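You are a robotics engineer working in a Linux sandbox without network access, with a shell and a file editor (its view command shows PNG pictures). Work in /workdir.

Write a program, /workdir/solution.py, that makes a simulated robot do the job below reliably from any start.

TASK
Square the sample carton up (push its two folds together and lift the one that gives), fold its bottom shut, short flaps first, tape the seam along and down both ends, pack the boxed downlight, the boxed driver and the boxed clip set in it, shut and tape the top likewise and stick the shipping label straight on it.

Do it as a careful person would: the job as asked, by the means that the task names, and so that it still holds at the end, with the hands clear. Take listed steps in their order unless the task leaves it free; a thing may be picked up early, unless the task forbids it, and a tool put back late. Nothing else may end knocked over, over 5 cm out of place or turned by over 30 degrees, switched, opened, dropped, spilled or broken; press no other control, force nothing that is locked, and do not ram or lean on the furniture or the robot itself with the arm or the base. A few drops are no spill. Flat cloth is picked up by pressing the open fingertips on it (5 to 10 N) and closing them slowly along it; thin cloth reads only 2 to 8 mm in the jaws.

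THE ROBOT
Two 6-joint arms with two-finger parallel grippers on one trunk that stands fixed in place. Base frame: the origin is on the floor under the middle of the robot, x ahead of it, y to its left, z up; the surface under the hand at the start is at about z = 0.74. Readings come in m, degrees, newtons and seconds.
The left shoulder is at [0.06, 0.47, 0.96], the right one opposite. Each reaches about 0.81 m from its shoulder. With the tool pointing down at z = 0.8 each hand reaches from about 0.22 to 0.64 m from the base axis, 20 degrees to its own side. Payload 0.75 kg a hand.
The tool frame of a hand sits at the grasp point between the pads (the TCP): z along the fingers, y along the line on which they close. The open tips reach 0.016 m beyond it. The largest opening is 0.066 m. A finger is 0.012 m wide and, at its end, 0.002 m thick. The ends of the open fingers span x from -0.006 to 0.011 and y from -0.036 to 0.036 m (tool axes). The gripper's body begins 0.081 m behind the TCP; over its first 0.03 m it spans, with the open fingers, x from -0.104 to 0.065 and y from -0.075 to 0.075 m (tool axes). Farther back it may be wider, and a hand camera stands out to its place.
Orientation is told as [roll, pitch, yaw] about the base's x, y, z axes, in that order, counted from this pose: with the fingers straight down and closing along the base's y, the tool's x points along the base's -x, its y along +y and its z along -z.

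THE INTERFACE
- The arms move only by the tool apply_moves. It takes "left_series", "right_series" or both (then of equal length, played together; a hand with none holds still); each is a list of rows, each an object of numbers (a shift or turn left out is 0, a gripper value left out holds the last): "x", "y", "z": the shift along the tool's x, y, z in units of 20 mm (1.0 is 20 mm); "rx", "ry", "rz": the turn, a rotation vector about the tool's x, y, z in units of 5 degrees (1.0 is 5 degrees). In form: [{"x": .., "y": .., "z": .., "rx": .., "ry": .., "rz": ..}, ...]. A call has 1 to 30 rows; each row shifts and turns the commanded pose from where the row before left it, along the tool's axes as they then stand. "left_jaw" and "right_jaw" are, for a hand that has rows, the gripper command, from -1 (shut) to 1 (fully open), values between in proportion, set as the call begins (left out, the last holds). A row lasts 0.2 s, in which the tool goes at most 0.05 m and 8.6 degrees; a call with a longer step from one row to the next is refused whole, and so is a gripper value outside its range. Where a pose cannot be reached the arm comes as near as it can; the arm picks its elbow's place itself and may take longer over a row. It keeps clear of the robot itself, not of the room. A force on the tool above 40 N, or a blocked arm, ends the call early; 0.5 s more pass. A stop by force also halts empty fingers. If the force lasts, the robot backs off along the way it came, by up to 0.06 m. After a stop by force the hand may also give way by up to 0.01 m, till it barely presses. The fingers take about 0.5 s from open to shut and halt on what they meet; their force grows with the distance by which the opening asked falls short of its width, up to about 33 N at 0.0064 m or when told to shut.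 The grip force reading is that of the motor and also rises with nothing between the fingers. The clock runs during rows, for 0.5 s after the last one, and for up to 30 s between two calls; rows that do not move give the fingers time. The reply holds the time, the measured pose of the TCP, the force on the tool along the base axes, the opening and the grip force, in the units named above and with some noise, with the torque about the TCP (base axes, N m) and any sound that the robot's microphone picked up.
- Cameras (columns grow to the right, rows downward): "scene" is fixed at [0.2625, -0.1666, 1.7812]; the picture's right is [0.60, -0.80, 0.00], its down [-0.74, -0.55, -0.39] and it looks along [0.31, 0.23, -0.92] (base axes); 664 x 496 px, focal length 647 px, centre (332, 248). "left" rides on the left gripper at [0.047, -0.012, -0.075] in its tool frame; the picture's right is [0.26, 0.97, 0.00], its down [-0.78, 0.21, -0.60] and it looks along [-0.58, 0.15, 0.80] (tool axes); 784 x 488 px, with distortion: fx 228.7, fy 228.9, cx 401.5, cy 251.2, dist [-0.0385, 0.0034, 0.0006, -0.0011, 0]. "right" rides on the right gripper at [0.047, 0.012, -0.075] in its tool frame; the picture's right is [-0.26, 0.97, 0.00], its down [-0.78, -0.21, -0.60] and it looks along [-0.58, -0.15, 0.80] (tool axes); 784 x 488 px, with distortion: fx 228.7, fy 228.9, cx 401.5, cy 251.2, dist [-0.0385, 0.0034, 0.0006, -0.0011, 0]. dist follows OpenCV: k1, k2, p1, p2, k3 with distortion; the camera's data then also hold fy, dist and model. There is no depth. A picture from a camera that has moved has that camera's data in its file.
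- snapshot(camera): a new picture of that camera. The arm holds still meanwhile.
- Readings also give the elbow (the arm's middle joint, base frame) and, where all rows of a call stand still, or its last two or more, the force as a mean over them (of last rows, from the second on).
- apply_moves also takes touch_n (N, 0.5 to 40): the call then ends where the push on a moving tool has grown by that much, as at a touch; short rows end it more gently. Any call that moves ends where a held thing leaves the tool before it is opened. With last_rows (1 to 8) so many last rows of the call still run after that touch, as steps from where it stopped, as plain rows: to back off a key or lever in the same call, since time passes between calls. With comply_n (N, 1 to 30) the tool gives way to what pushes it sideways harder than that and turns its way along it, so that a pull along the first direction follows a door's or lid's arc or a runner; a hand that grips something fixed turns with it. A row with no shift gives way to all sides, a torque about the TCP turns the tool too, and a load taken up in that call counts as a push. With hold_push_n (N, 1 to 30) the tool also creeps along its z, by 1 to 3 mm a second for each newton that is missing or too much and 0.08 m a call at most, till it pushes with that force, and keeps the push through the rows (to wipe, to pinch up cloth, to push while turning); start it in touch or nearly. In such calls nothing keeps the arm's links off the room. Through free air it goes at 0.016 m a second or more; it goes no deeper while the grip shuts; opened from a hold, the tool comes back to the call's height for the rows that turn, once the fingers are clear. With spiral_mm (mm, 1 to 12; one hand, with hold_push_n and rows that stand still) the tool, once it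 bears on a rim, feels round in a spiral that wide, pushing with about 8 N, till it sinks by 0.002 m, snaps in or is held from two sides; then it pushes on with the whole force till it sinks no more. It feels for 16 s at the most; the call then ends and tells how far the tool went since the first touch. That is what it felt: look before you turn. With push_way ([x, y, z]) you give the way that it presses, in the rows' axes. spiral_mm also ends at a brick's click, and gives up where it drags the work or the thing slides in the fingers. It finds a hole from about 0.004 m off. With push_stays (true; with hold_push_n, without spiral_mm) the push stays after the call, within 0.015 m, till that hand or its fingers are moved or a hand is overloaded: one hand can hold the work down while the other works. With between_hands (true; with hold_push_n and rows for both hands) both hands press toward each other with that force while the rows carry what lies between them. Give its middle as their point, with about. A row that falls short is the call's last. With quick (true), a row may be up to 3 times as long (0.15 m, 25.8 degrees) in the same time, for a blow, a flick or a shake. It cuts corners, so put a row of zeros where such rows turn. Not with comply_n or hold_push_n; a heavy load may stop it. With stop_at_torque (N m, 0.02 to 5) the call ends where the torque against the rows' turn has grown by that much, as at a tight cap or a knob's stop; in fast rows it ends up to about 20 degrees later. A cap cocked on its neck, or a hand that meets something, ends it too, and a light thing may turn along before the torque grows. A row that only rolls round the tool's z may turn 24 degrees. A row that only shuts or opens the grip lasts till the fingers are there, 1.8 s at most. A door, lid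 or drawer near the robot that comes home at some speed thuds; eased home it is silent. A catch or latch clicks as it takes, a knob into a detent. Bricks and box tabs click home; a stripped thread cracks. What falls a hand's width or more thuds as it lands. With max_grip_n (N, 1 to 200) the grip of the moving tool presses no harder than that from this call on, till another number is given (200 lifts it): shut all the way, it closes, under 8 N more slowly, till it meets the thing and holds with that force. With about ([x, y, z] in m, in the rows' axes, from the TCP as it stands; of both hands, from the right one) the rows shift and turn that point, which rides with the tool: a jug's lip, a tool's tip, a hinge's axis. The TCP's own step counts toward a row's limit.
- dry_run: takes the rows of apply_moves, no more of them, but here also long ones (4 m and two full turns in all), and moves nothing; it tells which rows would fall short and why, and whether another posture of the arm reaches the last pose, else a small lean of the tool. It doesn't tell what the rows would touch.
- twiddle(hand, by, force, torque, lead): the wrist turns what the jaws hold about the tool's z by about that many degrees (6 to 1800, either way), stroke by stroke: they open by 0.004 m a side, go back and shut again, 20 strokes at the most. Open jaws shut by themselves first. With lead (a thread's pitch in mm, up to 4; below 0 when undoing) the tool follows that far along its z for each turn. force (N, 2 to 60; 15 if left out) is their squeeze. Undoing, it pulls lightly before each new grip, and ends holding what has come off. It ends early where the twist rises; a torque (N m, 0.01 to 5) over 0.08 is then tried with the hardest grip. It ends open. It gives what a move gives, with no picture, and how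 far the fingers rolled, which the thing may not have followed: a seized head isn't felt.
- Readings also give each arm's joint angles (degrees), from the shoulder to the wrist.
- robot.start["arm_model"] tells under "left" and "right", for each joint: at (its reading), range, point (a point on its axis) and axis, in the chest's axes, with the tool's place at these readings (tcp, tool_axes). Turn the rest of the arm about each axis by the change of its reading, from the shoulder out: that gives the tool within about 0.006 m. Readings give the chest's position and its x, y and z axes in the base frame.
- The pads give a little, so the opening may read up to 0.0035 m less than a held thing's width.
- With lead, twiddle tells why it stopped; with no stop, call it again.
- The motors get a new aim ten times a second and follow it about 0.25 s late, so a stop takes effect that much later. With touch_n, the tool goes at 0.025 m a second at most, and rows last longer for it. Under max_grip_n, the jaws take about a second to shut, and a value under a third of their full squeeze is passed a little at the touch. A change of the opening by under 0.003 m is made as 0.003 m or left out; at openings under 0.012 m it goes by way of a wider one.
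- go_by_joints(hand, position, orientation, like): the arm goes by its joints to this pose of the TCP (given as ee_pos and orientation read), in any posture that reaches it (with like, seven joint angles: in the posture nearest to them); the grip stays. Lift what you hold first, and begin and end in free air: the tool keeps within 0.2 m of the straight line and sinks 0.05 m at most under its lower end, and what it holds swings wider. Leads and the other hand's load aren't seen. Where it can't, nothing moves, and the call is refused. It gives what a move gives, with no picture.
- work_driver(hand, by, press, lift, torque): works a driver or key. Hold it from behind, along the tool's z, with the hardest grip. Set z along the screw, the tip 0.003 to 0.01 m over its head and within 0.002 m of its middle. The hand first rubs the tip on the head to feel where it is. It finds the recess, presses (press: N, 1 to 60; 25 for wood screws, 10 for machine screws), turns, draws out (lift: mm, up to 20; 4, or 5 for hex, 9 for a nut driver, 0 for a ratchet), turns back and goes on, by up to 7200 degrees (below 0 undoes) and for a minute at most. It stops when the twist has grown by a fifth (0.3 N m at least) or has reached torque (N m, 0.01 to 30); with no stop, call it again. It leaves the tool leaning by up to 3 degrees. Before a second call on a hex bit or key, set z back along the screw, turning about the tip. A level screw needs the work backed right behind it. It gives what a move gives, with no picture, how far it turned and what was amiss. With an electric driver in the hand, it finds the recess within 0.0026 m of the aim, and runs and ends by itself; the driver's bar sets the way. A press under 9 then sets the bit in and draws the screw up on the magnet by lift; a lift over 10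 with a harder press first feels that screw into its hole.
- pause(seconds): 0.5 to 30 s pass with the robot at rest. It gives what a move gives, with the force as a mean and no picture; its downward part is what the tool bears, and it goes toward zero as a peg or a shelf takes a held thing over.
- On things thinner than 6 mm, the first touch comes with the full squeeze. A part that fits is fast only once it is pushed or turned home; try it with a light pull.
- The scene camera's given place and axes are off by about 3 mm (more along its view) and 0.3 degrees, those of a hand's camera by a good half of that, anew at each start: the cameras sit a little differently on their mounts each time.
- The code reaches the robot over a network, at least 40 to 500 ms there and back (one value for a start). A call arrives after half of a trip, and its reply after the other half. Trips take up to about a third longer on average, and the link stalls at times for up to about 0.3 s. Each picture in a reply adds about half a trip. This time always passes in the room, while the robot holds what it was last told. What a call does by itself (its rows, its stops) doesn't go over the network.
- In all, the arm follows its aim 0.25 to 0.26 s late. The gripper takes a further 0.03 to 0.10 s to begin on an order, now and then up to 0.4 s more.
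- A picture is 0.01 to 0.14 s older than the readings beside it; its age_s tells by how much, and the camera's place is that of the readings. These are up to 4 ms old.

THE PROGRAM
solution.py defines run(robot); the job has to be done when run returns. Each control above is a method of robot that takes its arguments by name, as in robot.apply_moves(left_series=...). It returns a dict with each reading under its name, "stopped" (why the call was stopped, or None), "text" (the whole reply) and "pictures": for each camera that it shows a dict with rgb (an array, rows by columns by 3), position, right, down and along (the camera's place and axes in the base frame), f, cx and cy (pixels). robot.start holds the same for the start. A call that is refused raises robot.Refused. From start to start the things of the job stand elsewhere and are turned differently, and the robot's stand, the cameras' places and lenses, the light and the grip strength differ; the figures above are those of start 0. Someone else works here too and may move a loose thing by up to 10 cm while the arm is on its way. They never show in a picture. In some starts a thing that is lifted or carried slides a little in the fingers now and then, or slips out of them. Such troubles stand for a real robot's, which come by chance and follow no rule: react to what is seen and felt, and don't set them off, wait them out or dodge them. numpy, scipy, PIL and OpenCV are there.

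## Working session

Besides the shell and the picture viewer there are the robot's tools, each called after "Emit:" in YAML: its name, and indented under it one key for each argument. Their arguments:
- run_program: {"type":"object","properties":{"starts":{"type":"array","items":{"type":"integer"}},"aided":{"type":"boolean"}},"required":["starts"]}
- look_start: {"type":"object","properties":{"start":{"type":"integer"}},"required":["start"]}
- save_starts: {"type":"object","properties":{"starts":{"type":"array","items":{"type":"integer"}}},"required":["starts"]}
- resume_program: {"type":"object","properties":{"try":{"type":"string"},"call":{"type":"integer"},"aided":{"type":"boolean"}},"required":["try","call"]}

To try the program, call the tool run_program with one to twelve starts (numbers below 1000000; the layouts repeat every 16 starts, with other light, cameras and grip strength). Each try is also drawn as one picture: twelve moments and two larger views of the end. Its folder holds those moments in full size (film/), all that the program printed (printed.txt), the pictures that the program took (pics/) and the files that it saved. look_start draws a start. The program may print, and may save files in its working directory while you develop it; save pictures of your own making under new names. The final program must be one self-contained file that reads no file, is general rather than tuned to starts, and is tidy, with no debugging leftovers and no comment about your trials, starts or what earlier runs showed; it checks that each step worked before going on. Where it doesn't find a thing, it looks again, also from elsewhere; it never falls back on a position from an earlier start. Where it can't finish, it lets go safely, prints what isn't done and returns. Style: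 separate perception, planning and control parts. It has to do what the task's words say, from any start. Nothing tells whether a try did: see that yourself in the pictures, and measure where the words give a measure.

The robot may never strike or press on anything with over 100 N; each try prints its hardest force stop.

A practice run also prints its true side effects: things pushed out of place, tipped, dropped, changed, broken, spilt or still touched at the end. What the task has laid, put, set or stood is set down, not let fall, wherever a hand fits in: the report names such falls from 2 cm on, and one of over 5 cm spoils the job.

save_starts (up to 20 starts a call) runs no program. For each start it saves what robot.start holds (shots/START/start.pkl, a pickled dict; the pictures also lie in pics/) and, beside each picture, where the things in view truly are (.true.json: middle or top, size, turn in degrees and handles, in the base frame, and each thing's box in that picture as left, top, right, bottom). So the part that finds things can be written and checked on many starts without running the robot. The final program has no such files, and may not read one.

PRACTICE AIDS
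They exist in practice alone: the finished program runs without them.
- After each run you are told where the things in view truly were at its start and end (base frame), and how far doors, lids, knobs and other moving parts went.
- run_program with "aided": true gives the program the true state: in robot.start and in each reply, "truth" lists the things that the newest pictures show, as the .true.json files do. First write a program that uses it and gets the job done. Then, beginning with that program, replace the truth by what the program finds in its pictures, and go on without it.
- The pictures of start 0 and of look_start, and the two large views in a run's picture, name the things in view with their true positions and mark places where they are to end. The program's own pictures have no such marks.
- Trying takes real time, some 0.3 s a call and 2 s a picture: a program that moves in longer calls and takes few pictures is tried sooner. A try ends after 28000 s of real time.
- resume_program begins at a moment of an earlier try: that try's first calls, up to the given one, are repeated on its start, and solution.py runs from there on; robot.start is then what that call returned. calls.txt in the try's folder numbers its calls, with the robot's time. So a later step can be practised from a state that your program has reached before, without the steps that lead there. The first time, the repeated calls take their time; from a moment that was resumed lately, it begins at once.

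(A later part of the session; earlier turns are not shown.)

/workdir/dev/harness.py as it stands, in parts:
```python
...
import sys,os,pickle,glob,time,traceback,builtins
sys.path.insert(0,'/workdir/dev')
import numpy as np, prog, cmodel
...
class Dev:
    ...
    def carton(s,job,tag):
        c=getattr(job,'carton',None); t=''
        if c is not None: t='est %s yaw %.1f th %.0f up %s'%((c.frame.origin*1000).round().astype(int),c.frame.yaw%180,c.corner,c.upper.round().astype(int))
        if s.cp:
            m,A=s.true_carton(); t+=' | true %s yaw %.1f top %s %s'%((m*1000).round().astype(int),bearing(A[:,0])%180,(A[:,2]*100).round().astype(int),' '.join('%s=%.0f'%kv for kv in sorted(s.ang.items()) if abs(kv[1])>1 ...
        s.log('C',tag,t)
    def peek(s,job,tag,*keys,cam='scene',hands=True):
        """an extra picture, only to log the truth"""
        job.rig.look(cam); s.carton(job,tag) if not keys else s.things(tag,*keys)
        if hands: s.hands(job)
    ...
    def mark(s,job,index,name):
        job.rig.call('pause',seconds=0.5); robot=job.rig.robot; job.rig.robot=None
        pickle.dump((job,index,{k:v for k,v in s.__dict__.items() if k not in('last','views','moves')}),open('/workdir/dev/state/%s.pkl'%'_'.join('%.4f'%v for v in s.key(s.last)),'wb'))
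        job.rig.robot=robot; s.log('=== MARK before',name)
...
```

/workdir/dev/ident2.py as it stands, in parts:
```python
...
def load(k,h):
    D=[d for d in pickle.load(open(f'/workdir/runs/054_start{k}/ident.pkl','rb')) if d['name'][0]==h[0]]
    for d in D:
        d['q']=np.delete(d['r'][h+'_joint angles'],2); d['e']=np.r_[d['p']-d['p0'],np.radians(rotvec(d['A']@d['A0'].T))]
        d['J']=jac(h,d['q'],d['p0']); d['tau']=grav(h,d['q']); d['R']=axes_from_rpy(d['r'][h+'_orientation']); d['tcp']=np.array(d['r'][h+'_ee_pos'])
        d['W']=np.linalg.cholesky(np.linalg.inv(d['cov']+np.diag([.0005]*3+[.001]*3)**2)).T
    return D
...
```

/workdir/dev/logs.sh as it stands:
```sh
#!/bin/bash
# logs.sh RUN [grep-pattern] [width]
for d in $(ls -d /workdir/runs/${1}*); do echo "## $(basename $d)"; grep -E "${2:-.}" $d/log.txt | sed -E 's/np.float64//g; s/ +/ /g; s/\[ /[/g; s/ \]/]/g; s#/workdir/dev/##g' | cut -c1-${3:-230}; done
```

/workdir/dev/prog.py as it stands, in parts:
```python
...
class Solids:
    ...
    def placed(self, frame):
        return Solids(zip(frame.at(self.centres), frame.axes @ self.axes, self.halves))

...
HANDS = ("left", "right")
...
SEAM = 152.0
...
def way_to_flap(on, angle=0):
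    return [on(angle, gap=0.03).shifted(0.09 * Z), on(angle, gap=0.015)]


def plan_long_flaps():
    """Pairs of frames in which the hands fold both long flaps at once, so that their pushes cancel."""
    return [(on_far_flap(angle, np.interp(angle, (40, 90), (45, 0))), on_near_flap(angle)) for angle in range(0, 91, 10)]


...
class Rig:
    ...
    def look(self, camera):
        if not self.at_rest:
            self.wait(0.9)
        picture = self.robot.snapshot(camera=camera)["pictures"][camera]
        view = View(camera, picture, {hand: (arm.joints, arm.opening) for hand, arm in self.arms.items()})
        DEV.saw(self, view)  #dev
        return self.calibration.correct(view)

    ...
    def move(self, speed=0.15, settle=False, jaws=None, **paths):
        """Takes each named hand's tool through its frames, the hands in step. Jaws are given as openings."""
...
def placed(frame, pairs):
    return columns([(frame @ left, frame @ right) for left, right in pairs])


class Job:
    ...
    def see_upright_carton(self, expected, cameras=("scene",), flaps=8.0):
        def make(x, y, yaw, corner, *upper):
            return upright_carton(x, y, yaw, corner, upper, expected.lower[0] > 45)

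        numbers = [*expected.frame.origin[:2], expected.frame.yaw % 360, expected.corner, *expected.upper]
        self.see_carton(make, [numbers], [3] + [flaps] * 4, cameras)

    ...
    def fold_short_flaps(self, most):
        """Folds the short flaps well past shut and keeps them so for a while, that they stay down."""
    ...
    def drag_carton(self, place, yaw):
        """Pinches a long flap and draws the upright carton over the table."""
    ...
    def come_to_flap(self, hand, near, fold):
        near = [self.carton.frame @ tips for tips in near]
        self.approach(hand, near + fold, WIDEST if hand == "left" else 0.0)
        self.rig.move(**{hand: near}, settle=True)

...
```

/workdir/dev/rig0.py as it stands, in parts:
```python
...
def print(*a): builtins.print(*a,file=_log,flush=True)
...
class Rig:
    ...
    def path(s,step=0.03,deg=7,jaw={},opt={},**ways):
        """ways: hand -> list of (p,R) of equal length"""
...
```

View /workdir/pics/m.png

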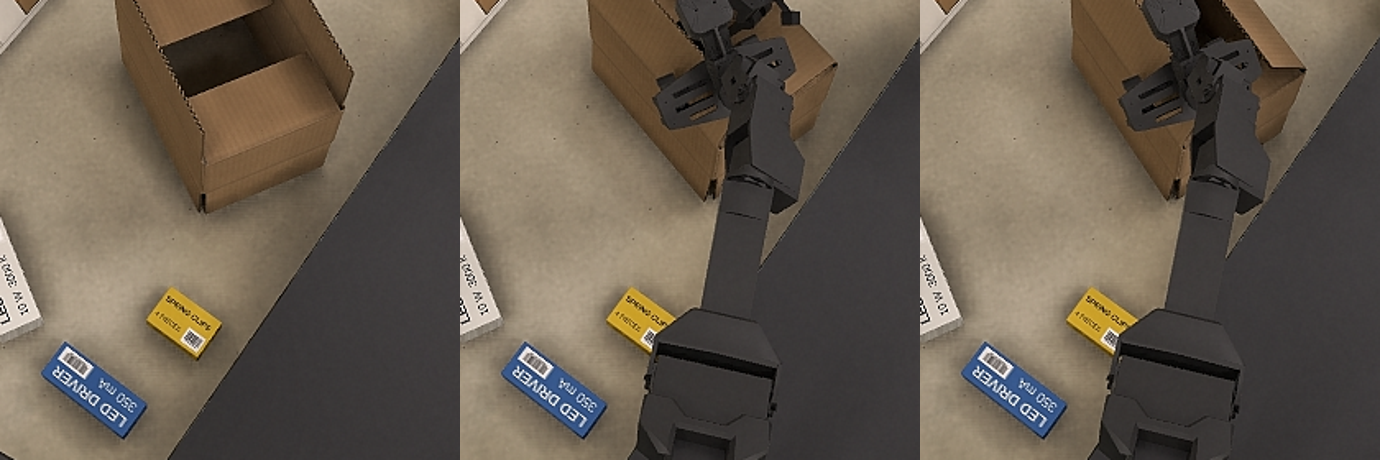

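```bash
cd /workdir; cat > solution.py <<'E'
import sys; sys.path.insert(0,'/workdir/dev')
import harness
from prog import *
def f(job,dev,mark):
    job.fold_short_flaps(156)
    job.see_upright_carton(replace(job.carton, upper=np.array([99.0, 99, 0, 0])))
    job.drag_carton(job.work, SEAM); mark('longs')
    frame=job.carton.frame; fold = placed(frame, plan_long_flaps())
    job.come_to_flap("left", way_to_flap(on_far_flap), fold["left"])
    job.come_to_flap("right", way_to_flap(on_near_flap), fold["right"])
    for k in range(6):
        job.rig.move(**{h:fold[h][k:k+1] for h in HANDS},speed=0.03); dev.peek(job,str(k*10)); job.rig.look('left')
def run(robot): harness.run(robot,extra=f,skip=True)
E
```

```text
(no output)
```

Emit:
resume_program:
  try: "086_start2"
  call: 236
  aided: true

```text
start 2: the program ran to its end; ended at 631 s after 59 calls; force stops 0; side effects: order back bottom is still touched; order front bottom is still touched; picture: runs/087_start2/film.png
truly, at the start (base frame, m): sample carton middle [0.375, -0.019, 0.742], turned -90.0 degrees; boxed downlight middle [0.459, 0.278, 0.761], turned -105.0 degrees; sample carton inside top [0.33, -0.019, 0.828], turned -90.0 degrees; boxed driver middle [0.582, -0.021, 0.756], turned 45.0 degrees; boxed clip set middle [0.221, 0.209, 0.755], turned -92.0 degrees; shipping label middle [0.61, -0.304, 0.815], turned -90.0 degrees; sample carton left wall middle [0.375, 0.016, 0.749], turned to 2.0 degrees (shut 90.0, open 0.0); sample carton left top flap middle [0.465, 0.016, 0.749], turned to 0.0 degrees (shut 90.0, open 0.0); sample carton left bottom flap middle [0.285, 0.016, 0.749], turned to 0.0 degrees (shut 90.0, open 0.0); sample carton front top flap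 middle [0.469, -0.019, 0.742], turned to 0.0 degrees (shut 90.0, open 0.0); sample carton front bottom flap middle [0.281, -0.019, 0.742], turned to 0.0 degrees (shut 90.0, open 0.0); sample carton back bottom flap middle [0.281, -0.189, 0.752], turned to 0.0 degrees (shut 90.0, open 0.0); sample carton back wall middle [0.375, -0.189, 0.752], turned to 178.0 degrees (shut 90.0, open 0.0); sample carton back top flap middle [0.469, -0.189, 0.752], turned to 0.0 degrees (shut 90.0, open 0.0); leaflet middle [0.764, 0.056, 0.873], turned -90.0 degrees; red tape gun middle [0.399, -0.457, 0.769], turned 5.0 degrees
truly, at the end (base frame, m): sample carton middle [0.349, -0.141, 0.876], turned -19.0 degrees; boxed downlight middle [0.481, 0.294, 0.761], turned -30.0 degrees; sample carton inside top [0.377, -0.059, 0.921], turned -19.0 degrees; boxed driver middle [0.298, 0.339, 0.756], turned 0.0 degrees; boxed clip set middle [0.258, 0.215, 0.755], turned 180.0 degrees; shipping label middle [0.61, -0.304, 0.815], turned -90.0 degrees; sample carton front bottom flap middle [0.362, -0.104, 0.946], turned to 63.2 degrees (shut 90.0, open 0.0); sample carton back bottom flap middle [0.408, 0.009, 0.968], turned to 16.5 degrees (shut 90.0, open 0.0); sample carton left bottom flap middle [0.305, -0.036, 0.92], turned to 94.7 degrees (shut 90.0, open 0.0); sample carton right bottom flap middle [0.456, -0.084, 0.921], turned to 93.5 degrees (shut 90.0, open 0.0); sample carton back wall middle [0.412, 0.021, 0.876], turned to 92.3 degrees (shut 90.0, open 0.0); sample carton left wall middle [0.265, -0.02, 0.876], turned to 87.7 degrees (shut 90.0, open 0.0); sample carton front top flap middle [0.35, -0.138, 0.783], turned to 3.5 degrees (shut 90.0, open 0.0); sample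 carton back top flap middle [0.413, 0.023, 0.783], turned to -2.7 degrees (shut 90.0, open 0.0); sample carton left top flap middle [0.265, -0.02, 0.786], turned to -0.0 degrees (shut 90.0, open 0.0); label feeder middle [0.636, -0.304, 0.777], turned -90.0 degrees
truly, parts that move: sample carton left wall turns from 90 (shut) to 0 (open) degrees: 2 at the start, 2 to 135 on the way, 87.7 at the end; sample carton left top flap turns from 90 (shut) to 0 (open) degrees: 0 at the start, 0 to 0 on the way, -0 at the end; sample carton left bottom flap turns from 90 (shut) to 0 (open) degrees: 0 at the start, 0 to 155.1 on the way, 94.7 at the end; sample carton front top flap turns from 90 (shut) to 0 (open) degrees: 0 at the start, -0.1 to 3.5 on the way, 3.5 at the end; sample carton front bottom flap turns from 90 (shut) to 0 (open) degrees: 0 at the start, -0.4 to 63.2 on the way, 63.2 at the end; sample carton back bottom flap turns from 90 (shut) to 0 (open) degrees: 0 at the start, -0.5 to 17.8 on the way, 16.5 at the end; sample carton back wall turns from 90 (shut) to 0 (open) degrees: 178 at the start, 45 to 178 on the way, 92.3 at the end; sample carton back top flap turns from 90 (shut) to 0 (open) degrees: 0 at the start, -2.7 to 0.2 on the way, -2.7 at the end
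```

```bash
cd /workdir; dev/logs.sh 087 . 200 | grep -A14 "MARK before longs" | sed -E 's/est \[.*\| true//; s/ q \[[^]]*\]//g; s/top \[[^]]*\]//'
```

```text
266/600 === MARK before longs
274/615 C 0  [386 -44 877] yaw 151.9  bb=2 fb=3 lb=95 rb=94 th=88
274/615 l [386 39 1002] miss [1 0 0 0 0 0] F [-2 6 0] op 66 | r [340 -116 979] miss [1 0 0 0 0 0] F [-3 -5 0] op 0 |
278/618 C 10  [388 -45 876] yaw 155.4  bb=12 fb=13 lb=95 rb=94 th=88
278/618 l [379 30 1002] miss [-2 -1 -1 0 0 0] F [-1 11 1] op 66 | r [347 -108 980] miss [3 -1 1 0 0 0] F [-4 -10 0] op 0 |
282/621 C 20  [388 -46 876] yaw 155.3  bb=17 fb=23 lb=95 rb=94 th=88
282/621 l [378 25 1000] miss [1 2 -1 0 0 0] F [-1 10 2] op 66 | r [351 -100 979] miss [3 0 1 0 0 0] F [-5 -9 2] op 0 |
286/624 C 30  [384 -50 876] yaw 157.7  bb=17 fb=37 lb=95 rb=94 th=88
286/624 l [376 19 993] miss [4 4 -5 1 0 0] F [0 11 2] op 66 | r [354 -94 973] miss [2 -2 -2 0 0 0] F [-5 -10 2] op 0 |
290/628 C 40  [383 -54 876] yaw 159.5  bb=18 fb=50 ft=2 lb=95 rb=94 th=88
290/628 l [377 15 988] miss [8 7 -6 1 0 1] F [1 11 2] op 66 | r [358 -89 965] miss [2 -4 -5 -1 0 0] F [-5 -10 1] op 0 |
294/631 C 50  [381 -60 876] yaw 161.0  bb=17 bt=-3 fb=63 ft=4 lb=95 rb=94 th=88
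294/631 l [373 7 979] miss [9 8 -5 1 0 1] F [1 12 4] op 66 | r [361 -82 959] miss [3 -3 -6 -1 0 0] F [-4 -8 3] op 0 |
295/631 END real 85 s
```

```bash
cd /workdir; dev/logs.sh 086_start13 . 200 | grep -A7 "MARK before pack"; tail -8 runs/086_start13/calls.txt; dev/logs.sh 086_start13 'downl' 170 | head -8; dev/logs.sh 086_start9 'downl' 170 | tail -5;  dev/logs.sh 086_start4 . 170 | grep -A5 "MARK before tape"; dev/logs.sh 086_start10 . 170 | head -6; grep -h SETTLE runs/086*/log.txt | cut -c1-100
```

```text
436/879 === MARK before pack
440/884 T est [543. 258. 761.] 150 boxed downlight [541 260 761] yaw 150.0 tilt 0
446/894 at downlight l [543 255 757] miss [-2 -2 -1 0 0 0] F [6 -3 -2] op 66 q [24 41 88 1 38 -12] |
448/897 STOPPED stopped in row 4 (left hand): the held thing left the tool; the commanded pose is now the measured one
448/897 EXC File "prog.py", line 1813, in move
 self.play(arms, [rest + rest[-1:] * (3 if settle else 1) for rest in commands], jaws or {})
 ~~~~~~~~~^^^^^^^^^^^^^^^^^^^^^^^^^^^^^^^^^^^^^^^^^^^^^^^^^^^^^^^^^^^^^^^^^^^^^^^^^^^^^^^^^^
 File "prog.py", line 1831, in play
441 886.4 s apply_moves
442 887.8 s apply_moves
443 889.6 s apply_moves
444 891.0 s apply_moves
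445 892.5 s apply_moves
446 893.9 s apply_moves
447 895.5 s apply_moves
448 897.1 s apply_moves
## 086_start13
69/117 T est [547. 237. 761.] 69 boxed downlight [545 239 761] yaw 69.0 tilt 0
75/127 at downlight l [549 237 760] miss [2 0 2 0 0 0] F [0 -1 -1] op 66 q [26 51 65 -2 65 -88] |
77/130 has downlight l [547 239 836] miss [0 2 -7 1 1 0] F [-1 -1 -5] op 55 q [26 45 61 -3 76 -88] |
87/146 T est [542. 258. 761.] 150 boxed downlight [541 260 761] yaw 150.0 tilt 0
440/884 T est [543. 258. 761.] 150 boxed downlight [541 260 761] yaw 150.0 tilt 0
446/894 at downlight l [543 255 757] miss [-2 -2 -1 0 0 0] F [6 -3 -2] op 66 q [24 41 88 1 38 -12] |
447/890 T set boxed downlight [359 -11 768] yaw -180.0 tilt 0
451/898 T shoved boxed downlight [363 -30 768] yaw -175.0 tilt 0
454/903 T packed boxed downlight [363 -30 768] yaw -175.0 tilt 0 boxed driver [396 333 756] yaw -171.0 tilt 0 boxed clip set [259 223 755] yaw 0.0 tilt 0
487/953 T packed boxed downlight [363 -35 768] yaw -176.0 tilt 0 boxed driver [318 41 763] yaw -179.0 tilt 0 boxed clip set [259 223 755] yaw 0.0 tilt 0
520/1006 T packed boxed downlight [365 -39 768] yaw -179.0 tilt 0 boxed driver [319 40 763] yaw -180.0 tilt 0 boxed clip set [425 45 762] yaw -179.0 tilt 0
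288/707 === MARK before tape_seam
288/707 lift 13 3 -20 8.269795206511986
293/715 T est [463. -438. 769.] 6 red tape gun [456 -438 769] yaw 6.0 tilt 0
293/715 lift 13 3 -20 8.09495738247287
299/728 SETTLE right 0.008 [-0.6 -0.4 -4.1] [-3.5 -0.3 23.3]
301/731 STOPPED stopped in row 3 (right hand): the force on the tool passed its limit at 40 N (the readings are from after the stop); the commanded pose is now the measur
## 086_start10
62/100 cal [464.9 -105.2 83.4] 0.73 [-1.1 -0.4 -0. 4.3 0.2 -2.3] [0.5 0.4 0. -2.2 -0.6 -2.2]
62/100 C flat est [465 -105 746] yaw 83.4 th 2 up [0 0 0 0] | true [464 -102 747] yaw 83.2 top [99 -12 0] th=2
62/100 table 0.18800000000000006 0.496000000000001 [668. 48. 740.]
63/131 === MARK before make_room
67/136 EXC ~~~~~~~~~~~~~^^^^^^^^^^^^^^^^^^^^^
260/622    SETTLE right 0.018 [-0.9 -1.1 14. ] [ 7.4  2.6 -6. ]
79/137    SETTLE left 0.008 [ 2.5 -1.3  6.2] [ 7.  -3.8 -5.3]
301/661    SETTLE right 0.018 [ 1.8 -1.2  9.8] [ 7.9  3.8 -5.8]
416/835    SETTLE left 0.008 [ 1.1 -1.2  5.1] [ 5.9 -3.1 -3.6]
282/640    SETTLE right 0.018 [ 0.5 -0.2  9.6] [ 5.7  1.8 -6.5]
159/269    SETTLE left 0.008 [-4.6 -1.7 -0.8] [-2.9  1.7  1.5]
300/664    SETTLE right 0.018 [-3.   3.3 15.4] [ 6.1  2.8 -6.8]
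97/188    SETTLE left 0.008 [ 1.1 -1.7  4.6] [ 8.2 -4.5 -2.5]
299/728    SETTLE right 0.008 [-0.6 -0.4 -4.1] [-3.5 -0.3 23.3]
99/192    SETTLE right 0.008 [1.8 2.8 4. ] [ 3.9  4.5 -2.2]
76/142    SETTLE left 0.008 [ 1.5 -1.   4.4] [-3.   0.9 -2.1]
88/160    SETTLE left 0.018 [-5.6  3.  -6.8] [ 1.8 -0.2  1.7]
303/712    SETTLE right 0.018 [ 3.9  0.1 16.2] [ 5.8  2.2 -6.5]
302/708    SETTLE right 0.018 [-1.9 -0.6 13.3] [ 6.7  2.3 -6.4]
```

```bash
cd /workdir; cat dev/off.py | cut -c1-220; cat > /tmp/t.py <<'E'
from off import *
import pickle
d=pickle.load(open('/workdir/runs/086_start10/dev.pkl','rb')); j=d['job']
for n,b in j.scene.boxes.items(): print(n,b and (b.frame.origin,b.frame.yaw,b.size))
E
./py /tmp/t.py
```

```text
"""offline helpers: load the views of a run"""
import sys; sys.path.insert(0,'/workdir/dev')
from prog import *
import prog,pickle,glob,json,time,cmodel,os
from PIL import Image
np.set_printoptions(suppress=True,linewidth=220,precision=1)
def rundir(r): return sorted(glob.glob('/workdir/runs/%s*'%r))[-1] if not r.startswith('/') else r
class Run:
    def __init__(s,r):
        s.dir=rundir(r); d=pickle.load(open(s.dir+'/dev.pkl','rb')); s.job,s.meta,s.moves=d['job'],d['views'],d['moves']; s.cal=s.job.rig.calibration
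        s.files=[f for f in sorted(glob.glob(s.dir+'/pics/*.png')) if not os.path.basename(f).startswith('000')][-len(s.meta):]
    def view(s,i,correct=True):
        m=s.meta[i]; f=s.files[i]; pic=json.load(open(f[:-4]+'.json')); pic['rgb']=np.array(Image.open(f)); assert m['camera'] in f
        v=View(m['camera'],pic,m['arms']); v.meta=m; v.call=m['call']; v.age=pic.get('age_s')
        s.cal.correct(v)
        return v
    def at(s,call): return s.view([m['call'] for m in s.meta].index(call))
    def truth(s,upto=None):
        out={}
        for m in s.meta[:upto]: out.update({t['name']:t for t in m['truth'] or []})
        return out
def draw(view,*solids,scale=1,im=None):
    im=cv2.resize(view.rgb.astype('u1'),None,fx=scale,fy=scale,interpolation=cv2.INTER_CUBIC) if im is None else im
    for S,c in zip(solids,[(0,0,255),(0,255,0),(255,0,255),(0,255,255),(255,255,0),(255,0,0)]*3):
        which,local,_=S.outline(view.frame.origin,3/view.focal[0],1.5/view.focal[0]); P=S.points(which,local)
        if len(P):
            for u in view.project(P[view.sees(P)]): cv2.circle(im,(int((u[0]+.5)*scale),int((u[1]+.5)*scale)),1 if scale>1 else 0,c,-1)
    return im
def crop(view,im,point,w,h,scale=1):
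    u=(view.project(point)[0]*scale).astype(int); im=np.pad(im,((h,h),(w,w),(0,0))); u=np.clip(u,0,np.array(im.shape[1::-1])-2*np.array([w,h]))+[w,h]
    return im[u[1]-h//2:u[1]+h//2,u[0]-w//2:u[0]+w//2]
def sheet(ims,cols,name='m'):
    h=max(i.shape[0] for i in ims); w=max(i.shape[1] for i in ims); ims=[np.pad(i,((0,h-i.shape[0]),(0,w-i.shape[1]),(0,0))) for i in ims]
    ims+=[ims[0]*0]*(-len(ims)%cols)
    Image.fromarray(np.vstack([np.hstack(ims[i:i+cols]) for i in range(0,len(ims),cols)])).save('/workdir/pics/%s.png'%name)
downlight (array([0.5, 0.3, 0.8]), 27.635741055213032, array([0.2, 0.1, 0. ]))
driver (array([0.3, 0.2, 0.8]), 106.11704021084134, array([0.1, 0. , 0. ]))
clip set (array([0.3, 0.3, 0.8]), 62.55424598470274, array([0.1, 0.1, 0. ]))
```

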